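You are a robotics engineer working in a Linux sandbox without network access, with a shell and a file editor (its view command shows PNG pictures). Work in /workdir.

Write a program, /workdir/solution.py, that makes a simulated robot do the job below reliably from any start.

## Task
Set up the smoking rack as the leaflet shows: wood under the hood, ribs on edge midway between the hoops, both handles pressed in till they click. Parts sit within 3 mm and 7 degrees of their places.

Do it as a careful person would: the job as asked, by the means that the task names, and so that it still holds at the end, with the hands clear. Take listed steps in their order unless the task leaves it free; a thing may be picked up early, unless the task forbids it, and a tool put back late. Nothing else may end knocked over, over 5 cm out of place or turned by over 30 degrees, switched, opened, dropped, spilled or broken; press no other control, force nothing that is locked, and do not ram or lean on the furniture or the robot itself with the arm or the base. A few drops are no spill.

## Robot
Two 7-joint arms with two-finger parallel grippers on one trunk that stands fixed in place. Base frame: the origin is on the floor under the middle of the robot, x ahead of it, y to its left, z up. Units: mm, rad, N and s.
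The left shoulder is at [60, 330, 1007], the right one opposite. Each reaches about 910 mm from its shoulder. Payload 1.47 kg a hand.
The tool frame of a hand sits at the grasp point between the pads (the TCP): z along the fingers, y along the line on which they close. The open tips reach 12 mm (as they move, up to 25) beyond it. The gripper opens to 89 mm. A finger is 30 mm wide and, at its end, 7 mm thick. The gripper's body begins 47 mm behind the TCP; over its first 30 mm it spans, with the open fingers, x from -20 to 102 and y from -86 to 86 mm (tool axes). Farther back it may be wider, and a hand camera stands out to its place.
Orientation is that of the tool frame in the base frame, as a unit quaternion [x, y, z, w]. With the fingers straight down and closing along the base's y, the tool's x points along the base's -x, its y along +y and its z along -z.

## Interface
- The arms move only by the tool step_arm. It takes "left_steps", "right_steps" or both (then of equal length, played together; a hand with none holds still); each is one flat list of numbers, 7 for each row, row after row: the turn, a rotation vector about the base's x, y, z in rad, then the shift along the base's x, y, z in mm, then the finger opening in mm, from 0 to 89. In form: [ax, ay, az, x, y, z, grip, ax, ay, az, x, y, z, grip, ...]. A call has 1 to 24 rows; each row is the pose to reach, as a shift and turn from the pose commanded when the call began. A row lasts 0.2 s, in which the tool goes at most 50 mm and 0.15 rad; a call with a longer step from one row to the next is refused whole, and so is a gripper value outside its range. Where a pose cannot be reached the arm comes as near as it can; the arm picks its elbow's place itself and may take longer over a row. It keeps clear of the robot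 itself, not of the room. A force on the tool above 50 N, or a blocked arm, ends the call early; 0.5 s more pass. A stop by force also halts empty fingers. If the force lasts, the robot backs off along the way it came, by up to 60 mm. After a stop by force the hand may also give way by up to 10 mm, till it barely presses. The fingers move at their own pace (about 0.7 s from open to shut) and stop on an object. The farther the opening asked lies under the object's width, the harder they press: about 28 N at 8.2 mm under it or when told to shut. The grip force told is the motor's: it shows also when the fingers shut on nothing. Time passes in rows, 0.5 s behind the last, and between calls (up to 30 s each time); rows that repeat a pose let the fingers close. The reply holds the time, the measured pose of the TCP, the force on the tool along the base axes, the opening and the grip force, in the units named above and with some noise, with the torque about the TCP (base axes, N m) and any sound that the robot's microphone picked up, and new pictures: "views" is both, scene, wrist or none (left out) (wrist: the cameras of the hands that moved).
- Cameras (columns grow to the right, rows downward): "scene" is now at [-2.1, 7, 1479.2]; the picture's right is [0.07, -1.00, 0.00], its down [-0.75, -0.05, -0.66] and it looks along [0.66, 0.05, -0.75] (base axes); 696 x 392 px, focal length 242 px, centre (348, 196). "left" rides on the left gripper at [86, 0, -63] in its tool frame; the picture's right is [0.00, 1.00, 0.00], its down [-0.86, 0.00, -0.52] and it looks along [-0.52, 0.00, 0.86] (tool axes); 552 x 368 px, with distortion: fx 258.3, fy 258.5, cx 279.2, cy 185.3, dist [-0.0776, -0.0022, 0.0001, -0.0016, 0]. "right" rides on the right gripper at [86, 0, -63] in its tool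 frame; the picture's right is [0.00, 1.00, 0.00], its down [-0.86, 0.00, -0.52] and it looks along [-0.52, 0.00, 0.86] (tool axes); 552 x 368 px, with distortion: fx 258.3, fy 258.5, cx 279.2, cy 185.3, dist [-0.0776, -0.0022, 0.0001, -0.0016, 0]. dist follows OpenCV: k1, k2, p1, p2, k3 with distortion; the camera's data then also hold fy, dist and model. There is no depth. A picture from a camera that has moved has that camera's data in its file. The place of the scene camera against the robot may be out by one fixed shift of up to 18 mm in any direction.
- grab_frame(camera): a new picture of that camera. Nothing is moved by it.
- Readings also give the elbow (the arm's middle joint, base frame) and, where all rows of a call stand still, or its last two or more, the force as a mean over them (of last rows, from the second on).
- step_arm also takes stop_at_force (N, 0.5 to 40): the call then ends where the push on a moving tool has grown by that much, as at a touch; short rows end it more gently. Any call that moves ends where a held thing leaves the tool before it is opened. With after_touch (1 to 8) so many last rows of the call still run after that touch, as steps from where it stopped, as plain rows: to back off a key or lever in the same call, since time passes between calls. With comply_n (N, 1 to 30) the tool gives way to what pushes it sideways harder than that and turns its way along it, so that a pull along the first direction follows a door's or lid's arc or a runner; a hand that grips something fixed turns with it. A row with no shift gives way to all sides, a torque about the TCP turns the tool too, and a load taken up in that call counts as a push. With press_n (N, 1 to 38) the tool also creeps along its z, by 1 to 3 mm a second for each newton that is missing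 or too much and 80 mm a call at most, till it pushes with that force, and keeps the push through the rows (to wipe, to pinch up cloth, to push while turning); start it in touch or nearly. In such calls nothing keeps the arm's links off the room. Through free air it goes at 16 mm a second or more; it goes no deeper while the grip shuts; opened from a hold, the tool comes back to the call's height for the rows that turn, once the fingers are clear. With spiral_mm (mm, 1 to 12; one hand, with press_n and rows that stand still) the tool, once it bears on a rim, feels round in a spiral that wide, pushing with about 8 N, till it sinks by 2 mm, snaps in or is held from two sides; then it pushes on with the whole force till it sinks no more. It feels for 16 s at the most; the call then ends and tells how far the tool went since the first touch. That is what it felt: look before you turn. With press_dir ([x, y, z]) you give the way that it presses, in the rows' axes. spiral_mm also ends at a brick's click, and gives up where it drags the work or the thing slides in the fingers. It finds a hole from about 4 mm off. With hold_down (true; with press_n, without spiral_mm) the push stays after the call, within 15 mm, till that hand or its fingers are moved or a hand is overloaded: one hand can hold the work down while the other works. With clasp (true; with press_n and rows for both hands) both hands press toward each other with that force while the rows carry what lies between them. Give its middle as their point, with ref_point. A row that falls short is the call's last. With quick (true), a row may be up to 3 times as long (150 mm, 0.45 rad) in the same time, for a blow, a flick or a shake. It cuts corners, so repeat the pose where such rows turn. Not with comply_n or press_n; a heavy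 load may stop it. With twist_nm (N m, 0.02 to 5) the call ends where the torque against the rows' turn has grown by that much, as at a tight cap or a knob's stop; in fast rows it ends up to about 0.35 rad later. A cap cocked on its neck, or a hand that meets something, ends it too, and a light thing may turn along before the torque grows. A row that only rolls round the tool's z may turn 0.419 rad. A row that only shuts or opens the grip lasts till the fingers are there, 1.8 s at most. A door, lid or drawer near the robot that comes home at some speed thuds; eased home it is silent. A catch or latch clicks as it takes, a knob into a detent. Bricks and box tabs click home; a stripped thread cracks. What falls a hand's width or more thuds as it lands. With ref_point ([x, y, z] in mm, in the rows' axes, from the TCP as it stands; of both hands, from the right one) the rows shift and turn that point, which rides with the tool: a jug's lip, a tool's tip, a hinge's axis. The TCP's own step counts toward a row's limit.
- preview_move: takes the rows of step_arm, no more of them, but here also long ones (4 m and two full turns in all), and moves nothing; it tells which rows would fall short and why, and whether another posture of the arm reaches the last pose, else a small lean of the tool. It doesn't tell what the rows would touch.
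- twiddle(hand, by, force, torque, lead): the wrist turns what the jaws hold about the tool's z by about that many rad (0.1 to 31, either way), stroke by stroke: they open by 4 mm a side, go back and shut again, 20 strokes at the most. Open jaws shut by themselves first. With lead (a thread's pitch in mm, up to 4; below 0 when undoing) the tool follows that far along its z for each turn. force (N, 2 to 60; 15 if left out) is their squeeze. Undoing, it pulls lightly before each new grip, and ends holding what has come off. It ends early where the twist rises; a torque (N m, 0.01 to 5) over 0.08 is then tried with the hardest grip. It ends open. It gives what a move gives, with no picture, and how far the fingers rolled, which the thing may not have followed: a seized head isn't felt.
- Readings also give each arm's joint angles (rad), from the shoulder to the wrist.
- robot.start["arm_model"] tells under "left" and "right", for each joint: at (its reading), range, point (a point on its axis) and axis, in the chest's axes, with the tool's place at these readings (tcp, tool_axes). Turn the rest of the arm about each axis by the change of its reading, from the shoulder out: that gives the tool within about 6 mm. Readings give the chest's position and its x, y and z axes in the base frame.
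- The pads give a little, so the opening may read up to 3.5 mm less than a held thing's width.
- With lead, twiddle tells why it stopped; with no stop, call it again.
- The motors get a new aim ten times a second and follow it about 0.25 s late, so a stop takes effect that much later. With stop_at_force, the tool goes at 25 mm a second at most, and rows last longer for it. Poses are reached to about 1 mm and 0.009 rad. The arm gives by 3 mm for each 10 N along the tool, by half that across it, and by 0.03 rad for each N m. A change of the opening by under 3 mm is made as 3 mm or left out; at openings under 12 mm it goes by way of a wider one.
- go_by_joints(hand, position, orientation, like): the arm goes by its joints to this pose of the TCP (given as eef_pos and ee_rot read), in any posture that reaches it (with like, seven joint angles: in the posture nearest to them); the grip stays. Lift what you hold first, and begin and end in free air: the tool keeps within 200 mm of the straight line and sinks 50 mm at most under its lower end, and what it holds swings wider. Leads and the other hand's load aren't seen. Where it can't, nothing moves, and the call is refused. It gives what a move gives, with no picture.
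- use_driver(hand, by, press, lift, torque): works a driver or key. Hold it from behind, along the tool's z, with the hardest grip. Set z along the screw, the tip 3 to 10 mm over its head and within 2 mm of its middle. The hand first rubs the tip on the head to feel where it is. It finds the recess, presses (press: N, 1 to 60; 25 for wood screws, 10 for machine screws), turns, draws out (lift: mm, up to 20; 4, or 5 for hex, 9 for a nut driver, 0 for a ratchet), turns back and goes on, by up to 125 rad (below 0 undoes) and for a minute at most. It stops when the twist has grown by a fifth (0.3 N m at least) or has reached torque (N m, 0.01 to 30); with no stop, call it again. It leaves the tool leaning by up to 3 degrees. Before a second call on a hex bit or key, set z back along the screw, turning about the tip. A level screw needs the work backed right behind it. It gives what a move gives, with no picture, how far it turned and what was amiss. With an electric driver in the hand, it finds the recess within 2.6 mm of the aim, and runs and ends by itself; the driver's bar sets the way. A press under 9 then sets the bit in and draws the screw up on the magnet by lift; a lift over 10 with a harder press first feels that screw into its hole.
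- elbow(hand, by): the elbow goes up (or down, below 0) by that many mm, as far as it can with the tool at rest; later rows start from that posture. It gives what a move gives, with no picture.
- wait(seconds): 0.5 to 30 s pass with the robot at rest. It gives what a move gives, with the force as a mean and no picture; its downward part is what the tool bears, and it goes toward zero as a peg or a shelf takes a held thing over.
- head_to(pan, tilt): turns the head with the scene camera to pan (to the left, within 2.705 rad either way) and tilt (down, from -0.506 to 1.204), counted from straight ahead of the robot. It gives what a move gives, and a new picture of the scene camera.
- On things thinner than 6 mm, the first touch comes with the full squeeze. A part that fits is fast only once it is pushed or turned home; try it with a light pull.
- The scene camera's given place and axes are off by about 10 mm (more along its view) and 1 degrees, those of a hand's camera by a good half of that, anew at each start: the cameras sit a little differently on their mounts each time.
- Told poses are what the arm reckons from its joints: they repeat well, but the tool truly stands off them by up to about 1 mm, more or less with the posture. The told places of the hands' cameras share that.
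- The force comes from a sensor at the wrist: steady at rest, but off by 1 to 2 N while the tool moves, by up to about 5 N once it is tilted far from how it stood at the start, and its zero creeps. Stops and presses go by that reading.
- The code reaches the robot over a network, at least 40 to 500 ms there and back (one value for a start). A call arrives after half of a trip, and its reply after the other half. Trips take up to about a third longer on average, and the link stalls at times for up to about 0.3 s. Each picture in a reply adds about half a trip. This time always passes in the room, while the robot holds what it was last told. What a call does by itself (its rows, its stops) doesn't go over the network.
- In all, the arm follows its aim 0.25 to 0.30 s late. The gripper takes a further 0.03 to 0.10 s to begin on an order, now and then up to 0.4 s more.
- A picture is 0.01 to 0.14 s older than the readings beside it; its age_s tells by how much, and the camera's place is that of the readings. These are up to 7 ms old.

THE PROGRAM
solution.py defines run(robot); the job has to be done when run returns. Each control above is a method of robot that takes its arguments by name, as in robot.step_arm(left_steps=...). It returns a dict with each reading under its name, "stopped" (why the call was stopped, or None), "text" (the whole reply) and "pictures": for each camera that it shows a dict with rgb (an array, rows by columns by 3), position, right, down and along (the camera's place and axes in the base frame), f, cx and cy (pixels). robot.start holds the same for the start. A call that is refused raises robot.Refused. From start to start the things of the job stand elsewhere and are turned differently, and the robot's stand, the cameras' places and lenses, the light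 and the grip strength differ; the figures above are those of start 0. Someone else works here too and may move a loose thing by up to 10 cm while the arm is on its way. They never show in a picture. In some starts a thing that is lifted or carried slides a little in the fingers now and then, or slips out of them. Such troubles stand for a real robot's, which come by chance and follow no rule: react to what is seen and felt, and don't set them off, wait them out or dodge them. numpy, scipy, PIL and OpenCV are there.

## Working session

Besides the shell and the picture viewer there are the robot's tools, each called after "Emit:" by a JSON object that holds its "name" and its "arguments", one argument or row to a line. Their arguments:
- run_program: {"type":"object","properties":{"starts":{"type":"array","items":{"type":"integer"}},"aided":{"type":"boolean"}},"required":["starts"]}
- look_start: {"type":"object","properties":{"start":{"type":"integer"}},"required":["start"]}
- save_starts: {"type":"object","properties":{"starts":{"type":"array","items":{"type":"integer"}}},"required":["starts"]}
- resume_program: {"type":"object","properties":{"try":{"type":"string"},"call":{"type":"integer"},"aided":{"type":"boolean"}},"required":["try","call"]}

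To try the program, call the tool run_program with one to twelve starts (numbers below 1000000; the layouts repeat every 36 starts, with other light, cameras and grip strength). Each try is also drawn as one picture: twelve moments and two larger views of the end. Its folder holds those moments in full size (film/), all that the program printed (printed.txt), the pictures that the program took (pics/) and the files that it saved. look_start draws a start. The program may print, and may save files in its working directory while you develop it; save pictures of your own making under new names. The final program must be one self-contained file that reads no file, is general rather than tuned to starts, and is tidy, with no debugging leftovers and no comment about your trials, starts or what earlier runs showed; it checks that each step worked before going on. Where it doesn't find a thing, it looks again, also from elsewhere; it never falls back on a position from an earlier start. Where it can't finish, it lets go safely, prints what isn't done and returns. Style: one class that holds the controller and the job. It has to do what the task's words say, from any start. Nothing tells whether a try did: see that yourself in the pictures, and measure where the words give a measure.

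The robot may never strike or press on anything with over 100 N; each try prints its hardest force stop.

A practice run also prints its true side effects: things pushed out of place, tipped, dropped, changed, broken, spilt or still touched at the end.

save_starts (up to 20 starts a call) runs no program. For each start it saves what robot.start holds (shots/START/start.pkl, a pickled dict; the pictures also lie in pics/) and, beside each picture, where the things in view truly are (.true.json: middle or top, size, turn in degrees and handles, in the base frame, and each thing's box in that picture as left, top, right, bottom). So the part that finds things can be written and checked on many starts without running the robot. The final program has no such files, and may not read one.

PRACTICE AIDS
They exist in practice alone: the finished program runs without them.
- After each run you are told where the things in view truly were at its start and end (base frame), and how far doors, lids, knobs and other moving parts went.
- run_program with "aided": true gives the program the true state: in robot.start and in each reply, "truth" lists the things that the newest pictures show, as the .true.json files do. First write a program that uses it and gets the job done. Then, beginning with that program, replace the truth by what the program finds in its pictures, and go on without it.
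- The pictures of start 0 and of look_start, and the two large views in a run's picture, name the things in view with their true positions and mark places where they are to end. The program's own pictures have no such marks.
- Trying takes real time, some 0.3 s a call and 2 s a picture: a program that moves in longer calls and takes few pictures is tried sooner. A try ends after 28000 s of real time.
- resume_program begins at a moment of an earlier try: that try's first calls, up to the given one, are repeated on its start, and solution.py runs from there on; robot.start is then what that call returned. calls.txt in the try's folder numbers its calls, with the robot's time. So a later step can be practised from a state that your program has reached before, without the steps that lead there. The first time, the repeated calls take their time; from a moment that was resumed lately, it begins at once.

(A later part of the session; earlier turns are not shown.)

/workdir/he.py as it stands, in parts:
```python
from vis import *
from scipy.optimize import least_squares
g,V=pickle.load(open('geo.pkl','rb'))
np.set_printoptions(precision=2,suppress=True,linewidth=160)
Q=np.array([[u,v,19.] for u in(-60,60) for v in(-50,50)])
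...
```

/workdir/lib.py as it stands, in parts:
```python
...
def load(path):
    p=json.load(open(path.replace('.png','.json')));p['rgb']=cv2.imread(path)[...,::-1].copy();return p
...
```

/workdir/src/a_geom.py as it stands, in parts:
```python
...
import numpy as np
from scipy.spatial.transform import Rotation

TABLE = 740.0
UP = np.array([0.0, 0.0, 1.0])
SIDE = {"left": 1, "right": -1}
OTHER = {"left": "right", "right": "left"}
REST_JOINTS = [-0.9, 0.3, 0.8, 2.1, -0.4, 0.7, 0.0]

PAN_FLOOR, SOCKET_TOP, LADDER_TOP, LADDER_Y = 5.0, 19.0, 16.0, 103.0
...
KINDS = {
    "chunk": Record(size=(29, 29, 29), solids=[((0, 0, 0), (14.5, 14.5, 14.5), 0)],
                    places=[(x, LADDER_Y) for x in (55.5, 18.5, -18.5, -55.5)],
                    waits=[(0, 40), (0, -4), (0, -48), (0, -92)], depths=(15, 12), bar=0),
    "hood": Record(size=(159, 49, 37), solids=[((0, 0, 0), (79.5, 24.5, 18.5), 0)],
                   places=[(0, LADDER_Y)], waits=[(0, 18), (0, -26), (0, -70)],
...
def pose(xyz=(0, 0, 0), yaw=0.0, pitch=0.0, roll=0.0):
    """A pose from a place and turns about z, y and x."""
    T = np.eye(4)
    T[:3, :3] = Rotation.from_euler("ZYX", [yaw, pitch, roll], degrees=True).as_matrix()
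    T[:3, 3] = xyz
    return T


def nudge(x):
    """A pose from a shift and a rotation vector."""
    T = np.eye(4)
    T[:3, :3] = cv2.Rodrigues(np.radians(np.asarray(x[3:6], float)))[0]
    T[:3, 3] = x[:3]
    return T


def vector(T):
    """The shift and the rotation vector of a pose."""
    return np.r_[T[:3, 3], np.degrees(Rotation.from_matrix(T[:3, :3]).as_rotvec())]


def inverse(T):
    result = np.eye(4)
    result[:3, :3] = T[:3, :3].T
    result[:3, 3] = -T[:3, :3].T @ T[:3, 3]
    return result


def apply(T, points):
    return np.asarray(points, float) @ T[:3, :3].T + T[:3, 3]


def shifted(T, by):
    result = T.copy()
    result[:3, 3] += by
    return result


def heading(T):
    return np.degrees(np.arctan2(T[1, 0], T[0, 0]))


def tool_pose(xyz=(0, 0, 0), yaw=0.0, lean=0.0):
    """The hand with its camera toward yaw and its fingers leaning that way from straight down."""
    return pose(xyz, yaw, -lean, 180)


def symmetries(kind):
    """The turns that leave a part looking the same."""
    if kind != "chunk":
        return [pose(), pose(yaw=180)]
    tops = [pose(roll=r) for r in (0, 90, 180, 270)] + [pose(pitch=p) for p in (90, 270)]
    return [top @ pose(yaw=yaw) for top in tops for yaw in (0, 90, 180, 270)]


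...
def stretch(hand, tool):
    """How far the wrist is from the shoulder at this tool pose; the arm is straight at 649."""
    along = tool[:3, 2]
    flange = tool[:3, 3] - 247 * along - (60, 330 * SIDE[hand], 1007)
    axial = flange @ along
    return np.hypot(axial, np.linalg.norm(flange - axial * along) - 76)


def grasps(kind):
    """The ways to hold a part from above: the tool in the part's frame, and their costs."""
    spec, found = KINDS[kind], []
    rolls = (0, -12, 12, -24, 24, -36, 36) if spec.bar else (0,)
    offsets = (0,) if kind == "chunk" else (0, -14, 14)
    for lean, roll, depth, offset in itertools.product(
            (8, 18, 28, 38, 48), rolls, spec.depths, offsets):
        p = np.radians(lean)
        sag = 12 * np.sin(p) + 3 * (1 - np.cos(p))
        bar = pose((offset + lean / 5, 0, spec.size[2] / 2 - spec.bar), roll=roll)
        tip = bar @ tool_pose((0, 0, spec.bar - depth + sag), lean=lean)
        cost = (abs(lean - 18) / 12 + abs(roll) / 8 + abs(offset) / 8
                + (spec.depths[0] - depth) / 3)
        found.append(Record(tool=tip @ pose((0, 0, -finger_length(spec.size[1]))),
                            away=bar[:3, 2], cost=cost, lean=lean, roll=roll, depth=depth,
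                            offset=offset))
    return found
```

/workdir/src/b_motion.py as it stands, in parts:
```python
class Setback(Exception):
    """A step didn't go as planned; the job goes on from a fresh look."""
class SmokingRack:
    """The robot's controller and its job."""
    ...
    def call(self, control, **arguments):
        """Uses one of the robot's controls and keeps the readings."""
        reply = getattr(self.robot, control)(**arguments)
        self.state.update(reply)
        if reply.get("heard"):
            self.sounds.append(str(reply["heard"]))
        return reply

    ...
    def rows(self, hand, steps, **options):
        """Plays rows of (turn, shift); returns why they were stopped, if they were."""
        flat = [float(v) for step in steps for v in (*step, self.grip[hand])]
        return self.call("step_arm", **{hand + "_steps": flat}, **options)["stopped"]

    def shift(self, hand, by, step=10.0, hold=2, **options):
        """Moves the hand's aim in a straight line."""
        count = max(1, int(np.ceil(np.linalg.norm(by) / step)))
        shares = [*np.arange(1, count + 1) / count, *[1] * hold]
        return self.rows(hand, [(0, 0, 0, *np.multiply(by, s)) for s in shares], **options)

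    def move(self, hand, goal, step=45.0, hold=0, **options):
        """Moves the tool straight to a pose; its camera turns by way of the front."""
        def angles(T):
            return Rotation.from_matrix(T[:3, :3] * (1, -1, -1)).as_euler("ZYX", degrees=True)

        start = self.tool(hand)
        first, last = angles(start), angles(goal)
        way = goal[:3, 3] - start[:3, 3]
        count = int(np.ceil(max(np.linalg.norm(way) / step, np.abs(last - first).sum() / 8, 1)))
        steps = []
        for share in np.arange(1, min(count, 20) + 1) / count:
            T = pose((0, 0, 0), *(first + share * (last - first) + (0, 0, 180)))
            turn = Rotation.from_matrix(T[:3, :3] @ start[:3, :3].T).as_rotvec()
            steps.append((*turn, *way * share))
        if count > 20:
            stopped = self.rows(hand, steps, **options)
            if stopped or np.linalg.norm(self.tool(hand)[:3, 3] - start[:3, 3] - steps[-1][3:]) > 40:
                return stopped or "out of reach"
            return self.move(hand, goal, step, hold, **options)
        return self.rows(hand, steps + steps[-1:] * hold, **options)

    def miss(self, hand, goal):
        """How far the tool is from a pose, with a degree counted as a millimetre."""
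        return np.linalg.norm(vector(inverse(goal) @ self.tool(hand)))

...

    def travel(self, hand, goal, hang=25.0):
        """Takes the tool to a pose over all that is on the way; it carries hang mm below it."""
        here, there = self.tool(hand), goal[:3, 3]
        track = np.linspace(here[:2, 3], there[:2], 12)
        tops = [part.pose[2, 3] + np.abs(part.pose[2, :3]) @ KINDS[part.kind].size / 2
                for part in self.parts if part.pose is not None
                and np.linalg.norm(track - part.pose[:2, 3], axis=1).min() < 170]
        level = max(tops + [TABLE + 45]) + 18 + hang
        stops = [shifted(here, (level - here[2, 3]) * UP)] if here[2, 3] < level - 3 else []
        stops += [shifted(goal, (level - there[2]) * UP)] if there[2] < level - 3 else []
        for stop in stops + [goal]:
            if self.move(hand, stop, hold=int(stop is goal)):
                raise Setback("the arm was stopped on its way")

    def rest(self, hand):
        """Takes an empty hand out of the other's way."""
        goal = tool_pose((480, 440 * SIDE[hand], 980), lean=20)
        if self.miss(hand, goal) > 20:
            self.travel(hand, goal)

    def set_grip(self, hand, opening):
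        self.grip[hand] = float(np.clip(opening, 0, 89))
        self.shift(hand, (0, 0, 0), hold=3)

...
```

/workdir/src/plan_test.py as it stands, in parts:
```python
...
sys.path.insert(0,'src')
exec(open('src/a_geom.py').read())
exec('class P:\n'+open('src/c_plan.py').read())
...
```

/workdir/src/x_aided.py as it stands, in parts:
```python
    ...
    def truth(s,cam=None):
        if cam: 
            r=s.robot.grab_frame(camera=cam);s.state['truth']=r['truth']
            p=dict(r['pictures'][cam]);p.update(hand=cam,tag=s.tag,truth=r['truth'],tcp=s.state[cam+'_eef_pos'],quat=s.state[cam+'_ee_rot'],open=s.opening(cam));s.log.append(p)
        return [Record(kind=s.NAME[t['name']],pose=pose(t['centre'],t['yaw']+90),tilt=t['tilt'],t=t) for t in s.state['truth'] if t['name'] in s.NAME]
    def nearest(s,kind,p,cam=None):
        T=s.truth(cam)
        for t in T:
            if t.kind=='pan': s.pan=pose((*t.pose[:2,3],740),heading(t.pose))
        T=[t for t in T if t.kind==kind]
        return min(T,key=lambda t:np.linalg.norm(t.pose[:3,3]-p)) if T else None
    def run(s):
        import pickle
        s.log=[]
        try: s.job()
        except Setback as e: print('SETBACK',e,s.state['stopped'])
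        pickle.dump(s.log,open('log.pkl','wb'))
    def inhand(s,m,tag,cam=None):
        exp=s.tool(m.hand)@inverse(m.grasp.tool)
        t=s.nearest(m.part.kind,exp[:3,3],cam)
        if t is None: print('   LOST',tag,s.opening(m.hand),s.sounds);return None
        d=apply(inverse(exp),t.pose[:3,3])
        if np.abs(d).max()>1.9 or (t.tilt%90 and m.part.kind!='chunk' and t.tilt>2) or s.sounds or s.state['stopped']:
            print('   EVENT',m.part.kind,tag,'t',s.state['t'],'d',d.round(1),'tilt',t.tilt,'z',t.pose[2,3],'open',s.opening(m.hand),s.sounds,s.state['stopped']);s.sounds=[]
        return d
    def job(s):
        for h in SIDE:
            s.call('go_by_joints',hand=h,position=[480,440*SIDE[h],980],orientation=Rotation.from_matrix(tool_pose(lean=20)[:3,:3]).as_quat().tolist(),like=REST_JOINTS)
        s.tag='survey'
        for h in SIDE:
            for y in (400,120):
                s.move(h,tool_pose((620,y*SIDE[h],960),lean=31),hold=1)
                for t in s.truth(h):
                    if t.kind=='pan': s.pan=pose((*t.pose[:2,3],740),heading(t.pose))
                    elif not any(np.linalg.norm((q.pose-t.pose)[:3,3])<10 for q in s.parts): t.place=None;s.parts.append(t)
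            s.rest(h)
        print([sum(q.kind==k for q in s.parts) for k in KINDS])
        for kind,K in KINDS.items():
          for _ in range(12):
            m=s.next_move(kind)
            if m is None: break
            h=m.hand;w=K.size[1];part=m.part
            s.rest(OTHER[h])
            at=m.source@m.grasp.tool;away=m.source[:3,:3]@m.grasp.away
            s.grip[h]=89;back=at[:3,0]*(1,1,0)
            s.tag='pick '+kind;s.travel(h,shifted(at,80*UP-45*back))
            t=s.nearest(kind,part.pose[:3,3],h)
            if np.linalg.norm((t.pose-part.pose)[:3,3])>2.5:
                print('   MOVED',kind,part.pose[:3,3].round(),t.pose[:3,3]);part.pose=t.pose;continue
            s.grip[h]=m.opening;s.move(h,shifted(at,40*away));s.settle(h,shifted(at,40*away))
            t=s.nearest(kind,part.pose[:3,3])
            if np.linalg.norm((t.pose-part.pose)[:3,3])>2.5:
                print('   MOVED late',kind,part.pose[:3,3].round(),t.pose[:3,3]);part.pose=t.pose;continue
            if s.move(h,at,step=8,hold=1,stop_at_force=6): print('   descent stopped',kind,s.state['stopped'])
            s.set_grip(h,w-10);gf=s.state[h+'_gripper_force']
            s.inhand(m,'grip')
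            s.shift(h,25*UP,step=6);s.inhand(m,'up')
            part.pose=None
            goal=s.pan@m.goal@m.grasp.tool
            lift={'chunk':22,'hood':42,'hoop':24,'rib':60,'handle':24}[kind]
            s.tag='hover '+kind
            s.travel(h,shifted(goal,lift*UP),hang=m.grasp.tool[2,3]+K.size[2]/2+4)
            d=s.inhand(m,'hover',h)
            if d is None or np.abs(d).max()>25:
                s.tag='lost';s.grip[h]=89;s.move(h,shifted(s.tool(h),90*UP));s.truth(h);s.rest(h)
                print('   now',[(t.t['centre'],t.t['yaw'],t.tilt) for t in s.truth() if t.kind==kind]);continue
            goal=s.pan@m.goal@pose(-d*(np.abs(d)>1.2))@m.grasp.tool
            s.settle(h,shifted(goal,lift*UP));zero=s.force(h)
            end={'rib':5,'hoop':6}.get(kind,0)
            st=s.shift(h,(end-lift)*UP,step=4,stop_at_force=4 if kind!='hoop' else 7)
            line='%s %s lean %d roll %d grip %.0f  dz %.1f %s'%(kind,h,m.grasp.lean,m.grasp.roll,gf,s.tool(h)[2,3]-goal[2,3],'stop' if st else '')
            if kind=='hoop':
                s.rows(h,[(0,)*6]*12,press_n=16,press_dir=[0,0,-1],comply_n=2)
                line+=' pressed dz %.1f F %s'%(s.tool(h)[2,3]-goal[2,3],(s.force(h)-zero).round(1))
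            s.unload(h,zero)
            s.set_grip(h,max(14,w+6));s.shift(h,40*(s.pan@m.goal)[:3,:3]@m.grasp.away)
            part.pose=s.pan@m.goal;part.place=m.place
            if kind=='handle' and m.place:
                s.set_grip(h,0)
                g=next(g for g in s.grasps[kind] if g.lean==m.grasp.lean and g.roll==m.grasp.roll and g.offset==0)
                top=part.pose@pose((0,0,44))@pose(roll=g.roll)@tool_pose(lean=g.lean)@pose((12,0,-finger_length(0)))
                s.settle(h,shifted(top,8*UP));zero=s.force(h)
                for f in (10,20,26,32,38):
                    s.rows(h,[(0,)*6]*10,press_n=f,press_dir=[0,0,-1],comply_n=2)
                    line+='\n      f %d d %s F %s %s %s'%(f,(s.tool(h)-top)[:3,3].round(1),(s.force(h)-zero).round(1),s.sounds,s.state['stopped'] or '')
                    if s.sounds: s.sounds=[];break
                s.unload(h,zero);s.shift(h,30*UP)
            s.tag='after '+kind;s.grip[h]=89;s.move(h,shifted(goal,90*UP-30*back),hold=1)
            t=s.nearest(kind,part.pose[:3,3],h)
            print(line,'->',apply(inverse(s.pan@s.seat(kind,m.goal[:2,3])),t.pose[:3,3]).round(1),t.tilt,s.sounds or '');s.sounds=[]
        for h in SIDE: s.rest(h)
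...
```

View /workdir/runs/010_start3/film.png

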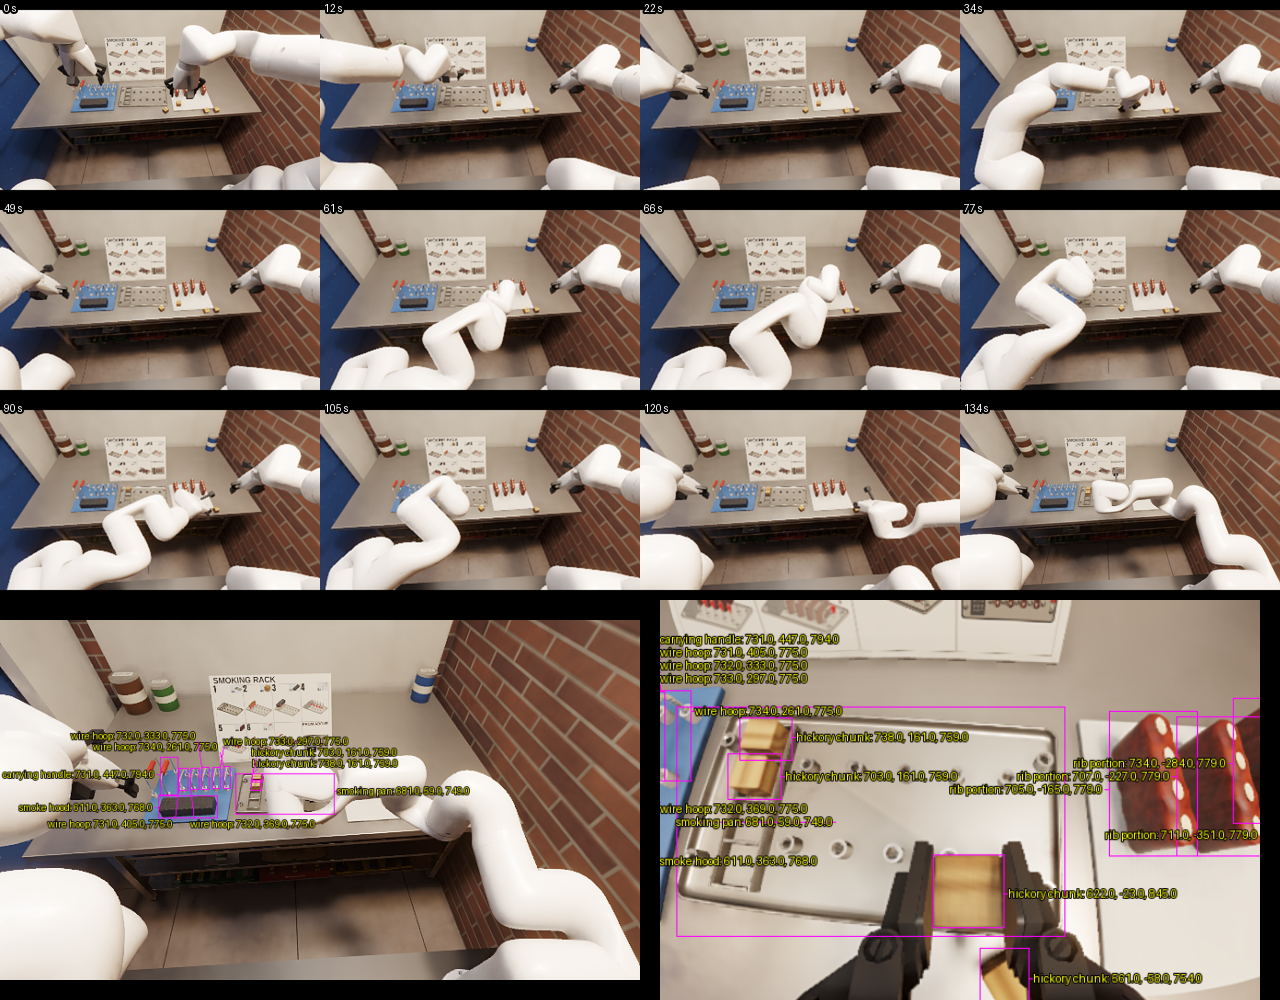

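```bash
cd /workdir && sed -n 14,30p runs/010_start3/calls.txt; tail -8 runs/010_start3/calls.txt; python3 -c "
import pickle,numpy as np
L=pickle.load(open('runs/010_start3/log.pkl','rb'))
for p in L: print(p['tag'],p['hand'],p['tcp'],p['quat'],[t['centre'] for t in p['truth'] if 'chunk' in t['name']][:2])
"
```

```text
14 26.2 s grab_frame
15 28.1 s step_arm
16 29.3 s step_arm
17 30.6 s step_arm
18 31.8 s step_arm
19 34.2 s step_arm
20 35.9 s step_arm
21 37.9 s step_arm
22 39.1 s step_arm
23 41.9 s step_arm
24 43.9 s step_arm
25 44.0 s grab_frame
26 45.9 s step_arm
27 46.0 s grab_frame
28 48.7 s step_arm
29 53.3 s step_arm
30 53.4 s grab_frame
76 126.7 s step_arm
77 127.7 s step_arm
78 130.6 s step_arm
79 131.4 s step_arm
80 131.5 s grab_frame
81 132.4 s step_arm
82 133.2 s step_arm
83 134.1 s step_arm
survey left [620.5, 400.8, 960.3] [0.964, 0.001, 0.265, 0.003] [[590.0, -169.0, 764.0], [546.0, -82.0, 754.0]]
survey left [619.4, 119.6, 959.9] [0.963, -0.001, 0.27, -0.001] [[590.0, -169.0, 764.0], [546.0, -82.0, 754.0]]
survey right [620.6, -399.9, 960.1] [0.964, -0.001, 0.266, 0.0] [[590.0, -169.0, 764.0], [546.0, -82.0, 754.0]]
survey right [619.8, -119.3, 959.7] [0.964, 0.0, 0.266, -0.001] [[590.0, -169.0, 764.0], [546.0, -82.0, 754.0]]
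pick chunk left [508.1, -109.1, 861.7] [0.937, 0.312, 0.15, -0.048] [[590.0, -169.0, 764.0], [546.0, -82.0, 754.0]]
hover chunk left [734.3, 162.2, 808.1] [0.988, -0.011, 0.157, 0.002] [[590.0, -169.0, 764.0], [561.0, -58.0, 754.0]]
lost left [734.3, 161.5, 897.0] [0.987, -0.012, 0.157, 0.003] [[590.0, -169.0, 764.0], [561.0, -58.0, 754.0]]
pick chunk left [545.4, -164.1, 871.9] [0.969, -0.042, 0.243, 0.009] [[590.0, -169.0, 764.0], [561.0, -58.0, 754.0]]
hover chunk left [732.2, 162.3, 808.7] [0.971, -0.009, 0.24, 0.002] [[738.0, 161.0, 782.0], [561.0, -58.0, 754.0]]
after chunk left [706.3, 165.1, 876.6] [0.97, -0.008, 0.241, 0.002] [[738.0, 161.0, 759.0], [561.0, -58.0, 754.0]]
pick chunk left [517.8, -296.7, 865.5] [0.741, -0.534, 0.329, 0.241] [[738.0, 161.0, 759.0], [561.0, -58.0, 754.0]]
hover chunk left [692.5, 162.7, 807.7] [0.913, -0.006, 0.407, 0.002] [[738.0, 161.0, 759.0], [561.0, -58.0, 754.0]]
after chunk left [687.0, 180.7, 875.6] [0.914, -0.007, 0.406, 0.002] [[738.0, 161.0, 759.0], [561.0, -58.0, 754.0]]
pick chunk right [496.6, -406.6, 859.6] [0.91, 0.087, 0.404, -0.039] [[738.0, 161.0, 759.0], [561.0, -58.0, 754.0]]
hover chunk right [613.5, -23.8, 871.1] [0.913, 0.023, 0.407, -0.011] [[738.0, 161.0, 759.0], [561.0, -58.0, 754.0]]
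```

```bash
cd /workdir && python3 - <<'E'
import pickle,numpy as np
np.set_printoptions(precision=2,suppress=True,linewidth=170)
for s in (0,3,6,17):
    d=pickle.load(open(f'shots/{s}/start.pkl','rb'))
    print(s,d['chest position'],[ (np.array(d['arm_model'][h]['point'][1]),np.array(d['arm_model'][h]['axis'][0])) for h in('left','right')])
for h in('left','right'):
    m=d['arm_model'][h]
    print(np.array(m['at']),np.array(m['range']).T)
    import kin
    print(kin.fk(m,np.array([0,.5,0,1.7,0,1.2,0])))
E
```

```text
0 [-0.2, 0.0, 1007.0] [(array([ 60., 330.,   0.]), array([ 0.,  0., -1.])), (array([  60., -330.,    0.]), array([0., 0., 1.]))]
3 [-0.1, 0.0, 1007.0] [(array([ 60., 330.,   0.]), array([ 0.,  0., -1.])), (array([  60., -330.,    0.]), array([0., 0., 1.]))]
6 [-0.0, 0.0, 1007.0] [(array([ 60., 330.,   0.]), array([ 0.,  0., -1.])), (array([  60., -330.,    0.]), array([0., 0., 1.]))]
17 [-0.1, -0.2, 1007.0] [(array([ 60., 330.,   0.]), array([ 0.,  0., -1.])), (array([  60., -330.,    0.]), array([0., 0., 1.]))]
[-0.71 -0.27 -0.1   2.04 -0.03  1.37  2.34] [[-3.05 -2.02 -3.05 -0.05 -3.05 -1.66 -3.05]
 [ 3.05  2.06  3.05  3.16  3.05  3.11  3.05]]
(array([579.47, 330.  , 842.06]), array([[ 0.97,  0.  , -0.26],
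       [ 0.  , -1.  , -0.  ],
       [-0.26,  0.  , -0.97]]))
[ 0.98 -0.18 -0.47  2.06 -0.09  1.25 -2.6 ] [[-3.05 -2.02 -3.05 -0.05 -3.05 -1.66 -3.05]
 [ 3.05  2.06  3.05  3.16  3.05  3.11  3.05]]
(array([ 579.48, -329.95,  842.06]), array([[ 0.97,  0.  , -0.26],
       [ 0.  , -1.  , -0.  ],
       [-0.26,  0.  , -0.97]]))
```

```bash
cd /workdir && python3 - <<'E'
import re
s=open('src/a_geom.py').read()
s=s.replace("from scipy.spatial.transform import Rotation\n","from scipy.optimize import least_squares\nfrom scipy.spatial.transform import Rotation\n")
s=s.replace("REST_JOINTS = [-0.9, 0.3, 0.8, 2.1, -0.4, 0.7, 0.0]\n","")
s=s.replace('''def grasps(kind):''','''def arm_tool(arm, joints):
    """The tool's pose in the chest's frame at these joint angles."""
    T = np.eye(4)
    for axis, point, angle in zip(arm["axis"], arm["point"], np.subtract(joints, arm["at"])):
        turn = nudge(np.r_[0, 0, 0, np.degrees(angle) * np.array(axis)])
        T = T @ shifted(turn, point - apply(turn, point))
    tool = pose(arm["tcp"])
    tool[:3, :3] = np.array(arm["tool_axes"]).T
    return T @ tool


def grasps(kind):''')
open('src/a_geom.py','w').write(s)
s=open('src/b_motion.py').read()
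s=s.replace('''    def travel(self''','''    def posture(self, hand, goal):
        """Joint angles for a tool pose, with the elbow up and the wrist untwisted."""
        arm = self.robot.start["arm_model"][hand]
        to_goal = inverse(shifted(goal, -np.array(self.state["chest position"])))
        offset = goal[:3, 3] - self.state["chest position"] - arm["point"][1]
        swing = np.arctan2(offset[1], offset[0]) * arm["axis"][0][2]
        low, high = np.array(arm["range"]).T
        return least_squares(
            lambda q: np.r_[vector(to_goal @ arm_tool(arm, q)) * (1, 1, 1, 4, 4, 4),
                            4 * q[2], 2 * q[4]],
            [swing, 0.5, 0, 1.7, 0, 1.2, 0], bounds=(low, high), max_nfev=40).x

    def swing(self, hand, goal):
        """Takes the tool through free air to a pose, and the arm to a sound posture."""
        try:
            return self.call("go_by_joints", hand=hand, position=goal[:3, 3].tolist(),
                             orientation=Rotation.from_matrix(goal[:3, :3]).as_quat().tolist(),
                             like=self.posture(hand, goal).tolist())["stopped"]
        except self.robot.Refused:
            return self.move(hand, goal)

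    def travel(self''')
open('src/b_motion.py','w').write(s)
E
cat > t1.py <<'E'
import pickle,time
exec(open('src/a_geom.py').read()+open('src/b_motion.py').read())
np.set_printoptions(precision=2,suppress=True,linewidth=170)
d=pickle.load(open('shots/0/start.pkl','rb'))
s=SmokingRack(Record(start=d))
P=[((560,-400,860),60,28),((700,150,860),0,48),((560,-400,860),-60,18),((700,-100,860),0,18),((480,-440,980),0,20),((850,-400,860),-20,38),((520,-200,860),90,8),((560,0,860),-100,18),((700,-200,900),0,48)]
Q=[]
for p,y,l in P:
    t=time.time();q=s.posture('right',tool_pose(p,y,l));Q.append(q)
    print(p,y,l,q,(arm_tool(d['arm_model']['right'],q)[:3,3]+[0,0,1007]-p).round(1),round(time.time()-t,2))
for i in range(len(P)):
    o=[]
    for j in range(len(P)):
        Z=np.array([apply(arm_tool(d['arm_model']['right'],Q[i]+(Q[j]-Q[i])*t),[0,0,25]) for t in np.linspace(0,1,11)])
        o.append(Z[:,2].min()-min(Z[0,2],Z[-1,2]))
    print(np.round(o))
E
python3 t1.py
```

```text
(560, -400, 860) 60 28 [-0.33  0.21  0.04  2.17  0.7   0.77 -1.85] [ 0.2 -0.   0. ] 0.06
(700, 150, 860) 0 48 [ 0.86  0.98 -0.22  1.15 -0.8   0.53  1.4 ] [0.2 0.  0. ] 0.03
(560, -400, 860) -60 18 [-0.04  0.17 -0.03  2.23 -0.45  0.62  1.33] [ 0.2 -0.   0. ] 0.02
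(700, -100, 860) 0 18 [ 0.4   0.63 -0.03  1.58 -0.15  0.65  0.48] [ 0.2 -0.   0. ] 0.02
(480, -440, 980) 0 20 [-0.27 -0.35 -0.02  2.47  0.14  0.69 -0.39] [0.2 0.  0. ] 0.02
(850, -400, 860) -20 38 [ 0.01  0.9  -0.12  1.28 -0.29  0.34  0.56] [ 0.2 -0.   0. ] 0.03
(520, -200, 860) 90 8 [ 0.22  0.15  0.01  2.2   0.19  0.77 -1.48] [0.2 0.  0. ] 0.03
(560, 0, 860) -100 18 [ 0.68  0.74 -0.03  1.26 -0.19  1.37  2.46] [0.2 0.  0. ] 0.05
(700, -200, 900) 0 48 [ 0.72  0.48 -0.44  2.1   0.5  -0.22 -0.12] [ 0.2 -0.  -0. ] 0.07
[  0. -20. -14.  -6.   0. -11.  -1.  -6. -19.]
[-20.   0.   0.  -1.   0.  -5.   0.  -7.  -7.]
[-14.   0.   0.   0.   0.   0.  -4.   0.  -6.]
[ -6.  -1.   0.   0.   0.  -0.   0. -10.  -2.]
[0. 0. 0. 0. 0. 0. 0. 0. 0.]
[-11.  -5.   0.  -0.   0.   0.   0. -18.   0.]
[-1.  0. -4.  0.  0.  0.  0.  0. -6.]
[ -6.  -7.   0. -10.   0. -18.   0.   0. -26.]
[-19.  -7.  -6.  -2.   0.   0.  -6. -26.   0.]
```

```bash
cd /workdir && python3 - <<'E'
s=open('src/a_geom.py').read()
s=s.replace('''def symmetries(kind):''','''def tool_angles(T):
    return Rotation.from_matrix(T[:3, :3] * (1, -1, -1)).as_euler("ZYX", degrees=True)


def between(start, goal, share):
    """A tool pose part way between two others; the camera turns by way of the front."""
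    angles = (1 - share) * tool_angles(start) + share * tool_angles(goal)
    return pose((1 - share) * start[:3, 3] + share * goal[:3, 3], *(angles + (0, 0, 180)))


def symmetries(kind):''')
open('src/a_geom.py','w').write(s)
s=open('src/b_motion.py').read()
a=s.index('    def move(self');b=s.index('    def miss(self')
s=s[:a]+'''    def move(self, hand, goal, step=45.0, hold=0, **options):
        """Moves the tool straight to a pose; returns why it was stopped, if it was."""
        start = self.tool(hand)
        way = goal[:3, 3] - start[:3, 3]
        turn = np.abs(tool_angles(goal) - tool_angles(start)).sum()
        count = int(np.ceil(max(np.linalg.norm(way) / step, turn / 8, 1)))
        steps = [(*np.radians(vector(between(start, goal, share) @ inverse(start))[3:]),
                  *way * share) for share in np.arange(1, min(count, 20) + 1) / count]
        if count <= 20:
            return self.rows(hand, steps + steps[-1:] * hold, **options)
        stopped = self.rows(hand, steps, **options)
        if stopped or self.miss(hand, between(start, goal, 20 / count)) > 40:
            return stopped or "out of reach"
        return self.move(hand, goal, step, hold, **options)

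'''+s[b:]
a=s.index('    def swing(self');b=s.index('    def rest(self')
s=s[:a]+'''    def swing(self, hand, goal):
        """Takes the tool through free air to a pose, and the arm to a sound posture."""
        start, joints = self.tool(hand), self.posture(hand, goal)
        arm = self.robot.start["arm_model"][hand]
        heights = [arm_tool(arm, q)[2, 3]
                   for q in np.linspace(self.state[hand + "_joint angles"], joints, 9)]
        if min(heights) < min(heights[0], heights[-1]) - 10 and self.miss(hand, goal) > 120:
            return self.swing(hand, between(start, goal, 0.5)) or self.swing(hand, goal)
        try:
            return self.call("go_by_joints", hand=hand, position=goal[:3, 3].tolist(),
                             orientation=Rotation.from_matrix(goal[:3, :3]).as_quat().tolist(),
                             like=joints.tolist())["stopped"]
        except self.robot.Refused:
            return self.move(hand, goal)

    def travel(self, hand, goal, hang=25.0):
        """Takes the tool to a pose over all that is on the way; it carries hang mm below it."""
        here, there = self.tool(hand), goal[:3, 3]
        track = np.linspace(here[:2, 3], there[:2], 12)
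        tops = [part.pose[2, 3] + np.abs(part.pose[2, :3]) @ KINDS[part.kind].size / 2
                for part in self.parts if part.pose is not None
                and np.linalg.norm(track - part.pose[:2, 3], axis=1).min() < 200]
        level = max(tops + [TABLE + 45]) + 25 + hang
        rise, fall = max(0, level - here[2, 3]), max(0, level - there[2])
        if (rise and self.move(hand, shifted(here, rise * UP))
                or self.swing(hand, shifted(goal, fall * UP))
                or self.miss(hand, goal) > 2 and self.move(hand, goal, hold=1)):
            raise Setback("the arm was stopped on its way")

'''+s[b:]
s=s.replace("(480, 440 * SIDE[hand], 980), lean=20","(540, 430 * SIDE[hand], 980), lean=20")
open('src/b_motion.py','w').write(s)
s=open('src/x_aided.py').read()
s=s.replace("""            s.call('go_by_joints',hand=h,position=[480,440*SIDE[h],980],orientation=Rotation.from_matrix(tool_pose(lean=20)[:3,:3]).as_quat().tolist(),like=REST_JOINTS)
""","""            g=tool_pose((540,430*SIDE[h],980),lean=20);s.call('go_by_joints',hand=h,position=g[:3,3].tolist(),orientation=Rotation.from_matrix(g[:3,:3]).as_quat().tolist(),like=s.posture(h,g).tolist())
""")
s=s.replace("s.move(h,tool_pose((620,y*SIDE[h],960),lean=31),hold=1)","s.swing(h,tool_pose((620,y*SIDE[h],960),lean=31))").replace("for y in (400,120):","for y in (520,330,120):")
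s=s.replace("        print([sum(","""        H=[q for q in s.parts if q.kind=='handle']
        if len(H)==1: s.parts.append(Record(kind='handle',pose=shifted(H[0].pose,44*H[0].pose[:3,1]*np.sign(H[0].pose[1,1])),place=None))
        print([sum(""")
s=s.replace("""print('   descent stopped',kind,s.state['stopped'])""","""
                t=s.nearest(kind,part.pose[:3,3]);print('   descent stopped',kind,(t.pose-part.pose)[:3,3]);s.shift(h,50*UP);part.pose=t.pose;continue""")
s=s.replace("print('SETBACK',e,s.state['stopped'])","print('SETBACK',e,s.state['stopped'],s.state['text'])")
open('src/x_aided.py','w').write(s)
E
cat src/a_geom.py src/b_motion.py src/c_plan.py src/x_aided.py > solution.py
```

```text
(no output)
```

Emit:
{"name": "run_program", "arguments": {
  "starts": [3],
  "aided": true
}}

```text
start 3: the program ran to its end; ended at 599 s after 408 calls; force stops 0; side effects: none; picture: runs/011_start3/film.png
truly, at the start (base frame, mm): smoking pan middle [681.0, 59.0, 749.0], turned -91.0 degrees; hickory chunk middle [590.0, -169.0, 764.0], turned -95.0 degrees; hickory chunk middle [546.0, -82.0, 754.0], turned 37.0 degrees; hickory chunk middle [530.0, -333.0, 759.0], turned -72.0 degrees; hickory chunk middle [535.0, -400.0, 754.0], turned 101.0 degrees; smoke hood middle [611.0, 363.0, 768.0], turned 1.0 degrees; wire hoop middle [734.0, 261.0, 775.0], turned -89.0 degrees; wire hoop middle [733.0, 297.0, 775.0], turned -89.0 degrees; wire hoop middle [732.0, 333.0, 775.0], turned -89.0 degrees; wire hoop middle [732.0, 369.0, 775.0], turned -89.0 degrees; wire hoop middle [731.0, 405.0, 775.0], turned -89.0 degrees; rib portion middle [705.0, -165.0, 779.0], turned -86.0 degrees; rib portion middle [707.0, -227.0, 779.0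], turned -88.0 degrees; rib portion middle [734.0, -284.0, 779.0], turned 83.0 degrees; rib portion middle [711.0, -351.0, 779.0], turned -92.0 degrees; carrying handle middle [731.0, 447.0, 794.0], turned -89.0 degrees
truly, at the end (base frame, mm): smoking pan middle [680.0, 59.0, 749.0], turned -91.0 degrees; smoke hood middle [682.0, 163.0, 763.0], turned 89.0 degrees; wire hoop middle [677.0, -55.0, 770.0], turned -91.0 degrees; wire hoop middle [679.0, -11.0, 770.0], turned -91.0 degrees; wire hoop middle [680.0, 33.0, 770.0], turned -91.0 degrees; wire hoop middle [680.0, 77.0, 770.0], turned -91.0 degrees; wire hoop middle [681.0, 121.0, 770.0], turned -91.0 degrees; rib portion middle [680.0, 11.0, 774.0], turned -91.0 degrees; rib portion middle [680.0, 99.0, 774.0], turned -91.0 degrees; rib portion middle [678.0, -33.0, 774.0], turned 89.0 degrees; rib portion middle [681.0, 56.0, 774.0], turned -91.0 degrees; carrying handle middle [683.0, 205.0, 789.0], turned -91.0 degrees; carrying handle middle [729.0, 491.0, 794.0], turned -89.0 degrees; hoop board middle [686.0, 374.0, 752.0], turned -89.0 degrees; rib board middle [668.0, -260.0, 745.0], turned -88.0 degrees
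[4, 1, 5, 4, 2]
chunk left lean 18 roll 0 grip 25  dz 0.4  -> [ 0.7 -1.  -0.5] 0 
chunk left lean 28 roll 0 grip 24  dz -0.5  -> [-0.3 -0.7 -0.5] 0 
chunk right lean 48 roll 0 grip 26  dz 0.4  -> [-0.3  0.7 -0.5] 0 
chunk right lean 38 roll 0 grip 24  dz 6.3 stop -> [-1.3  1.   4.5] 25 
hood left lean 18 roll 0 grip 27  dz 12.1 stop -> [ 0.2  1.  -0.5] 0 
hoop left lean 18 roll 0 grip 26  dz 7.9  pressed dz -0.4 F [-0.8  0.7 15.4] -> [-1. -0.  0.] 0 
hoop left lean 18 roll 0 grip 27  dz 7.5  pressed dz -0.3 F [-0.5 -0.2 14.6] -> [-0.8 -0.   0. ] 0 
hoop left lean 18 roll 0 grip 27  dz 9.6  pressed dz -0.5 F [-3.2  0.7 15.8] -> [0.5 0.  0. ] 2 
hoop left lean 18 roll 0 grip 27  dz 8.7  pressed dz 0.3 F [-1.8  0.2 15.2] -> [0.7 0.  0. ] 2 
hoop left lean 18 roll 12 grip 26  dz 7.8  pressed dz -0.1 F [-0.9  1.3 16.4] -> [-0.1  0.   0. ] 0 
rib right lean 28 roll 0 grip 22  dz 4.9  -> [-0.7 -0.   0. ] 0 
rib right lean 28 roll 0 grip 28  dz 5.1  -> [1.1 1.  0. ] 0 
rib right lean 18 roll 0 grip 24  dz 4.8  -> [0.8 0.  0. ] 0 
rib right lean 18 roll 0 grip 23  dz 4.5  -> [-0.4 -0.   0. ] 0 
handle left lean 28 roll 0 grip 27  dz 1.2 stop
      f 10 d [ 1.3 -2.3  1.4] F [-0.3  0.5  9.1] [] 
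      f 20 d [-0.1 -3.2  0.4] F [-1.8  0.9 18.2] ['snap']  -> [-0.5 -0.   0. ] 0 
   MOVED handle [730. 491. 794.] [677. -87. 789.]
   EVENT handle up t 562.3 d [-0.  -0.2 -0.1] tilt 1 z 814.0 open 16.0 ['pop'] None
handle left lean 28 roll 0 grip 26  dz 1.1 
      f 10 d [ 1.8 -0.4  1.4] F [-1.8 -0.1  8.9] [] 
      f 20 d [ 0.1 -0.2  0.2] F [-4.2  1.4 18.4] ['snap']  -> [0.5 0.  0. ] 0
```

```bash
cd /workdir && python3 - <<'E'
s=open('src/x_aided.py').read()
s=s.replace("        s.log=[]\n","        s.log=[];global print;f=open('notes.txt','w');import builtins;print=lambda *a:builtins.print(*a,file=f,flush=True)\n")
s=s.replace("""            for y in (520,330,120):
                s.swing(h,tool_pose((620,y*SIDE[h],960),lean=31))""","""            for x,y in ((560,470),(700,470),(700,220),(560,220),(640,20)):
                s.swing(h,tool_pose((x,y*SIDE[h],960),lean=31))""")
s=s.replace("""            s.rest(h)
        H=""","""            s.tag='cal'
            c=s.pan[:3,3]+(0,60*SIDE[h],15);az=np.degrees(np.arctan2(c[1]-330*SIDE[h],c[0]-60))
            for yaw,lean,d in ((0,31,210),(55,25,190),(0,50,190),(-55,25,190),(0,8,170),(0,31,150)):
                T=tool_pose((0,0,0),az*.6+yaw,lean);eye=apply(T,(86,0,-63));look=T[:3,:3]@(-.34,0,.94)
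                T[:3,3]=c-d*look-eye
                while stretch(h,T)>630: T[:3,3]-=10*np.array([np.cos(np.radians(az)),np.sin(np.radians(az)),0])
                s.swing(h,T);s.truth(h)
            s.tag='survey';s.rest(h)
        H=""")
s=s.replace("""        return min(T,key=lambda t:np.linalg.norm(t.pose[:3,3]-p)) if T else None""","""        t=min(T,key=lambda t:np.linalg.norm(t.pose[:3,3]-p)) if T else None
        if kind=='handle' and len(T)<2 and (t is None or np.linalg.norm(t.pose[:3,3]-p)>35): return Record(pose=pose(p,heading(t.pose) if t else 0),tilt=-1)
        return t""")
s=s.replace("""            s.tag='pick '+kind;s.travel(h,shifted(at,80*UP-45*back))
""","""            s.tag='pick '+kind;s.travel(h,shifted(at,100*UP-60*back+35*at[:3,1]*(1,1,0)));s.truth(h);s.move(h,shifted(at,65*UP-25*back),hold=1)
""")
s=s.replace("""            s.set_grip(h,w-10);gf=s.state[h+'_gripper_force']
            s.inhand(m,'grip')""","""            s.tag='at '+kind;s.truth(h)
            s.set_grip(h,w-10);gf=s.state[h+'_gripper_force']
            s.tag='grip '+kind;s.inhand(m,'grip',h if kind=='hoop' else None)""")
s=s.replace("""            goal=s.pan@m.goal@pose(-d""","""            if kind in('hoop','handle') and (np.abs(d).max()>1.9 or np.random.rand()<.3):
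                o=OTHER[h];s.tag='side '+kind;T=tool_pose((0,0,0),-65*SIDE[o],62);eye=apply(T,(86,0,-63));look=T[:3,:3]@(-.34,0,.94)
                T[:3,3]=(s.pan@m.goal)[:3,3]+15*UP-230*look-eye
                if stretch(o,T)<630 and not s.swing(o,shifted(T,(0,60*SIDE[o],60))): s.move(o,T,hold=1);s.truth(o);s.log[-1]['holder']=s.tool(h);s.move(o,shifted(T,(0,60*SIDE[o],60)))
                s.rest(o)
            goal=s.pan@m.goal@pose(-d""")
s=s.replace("""s.log.append(p)""","""p['grasp']=getattr(s,'gt',None);s.log.append(p)""").replace("h=m.hand;w=K.size[1]","s.gt=m.grasp.tool;h=m.hand;w=K.size[1]")
s=s.replace("for f in (10,20,26,32,38):","for f in (10,16,22,28,33,38):")
open('src/x_aided.py','w').write(s)
E
cat src/a_geom.py src/b_motion.py src/c_plan.py src/x_aided.py > solution.py; df -h . | tail -1
```

```text
/dev/vda        252G  1.8G   80G   3% /
```

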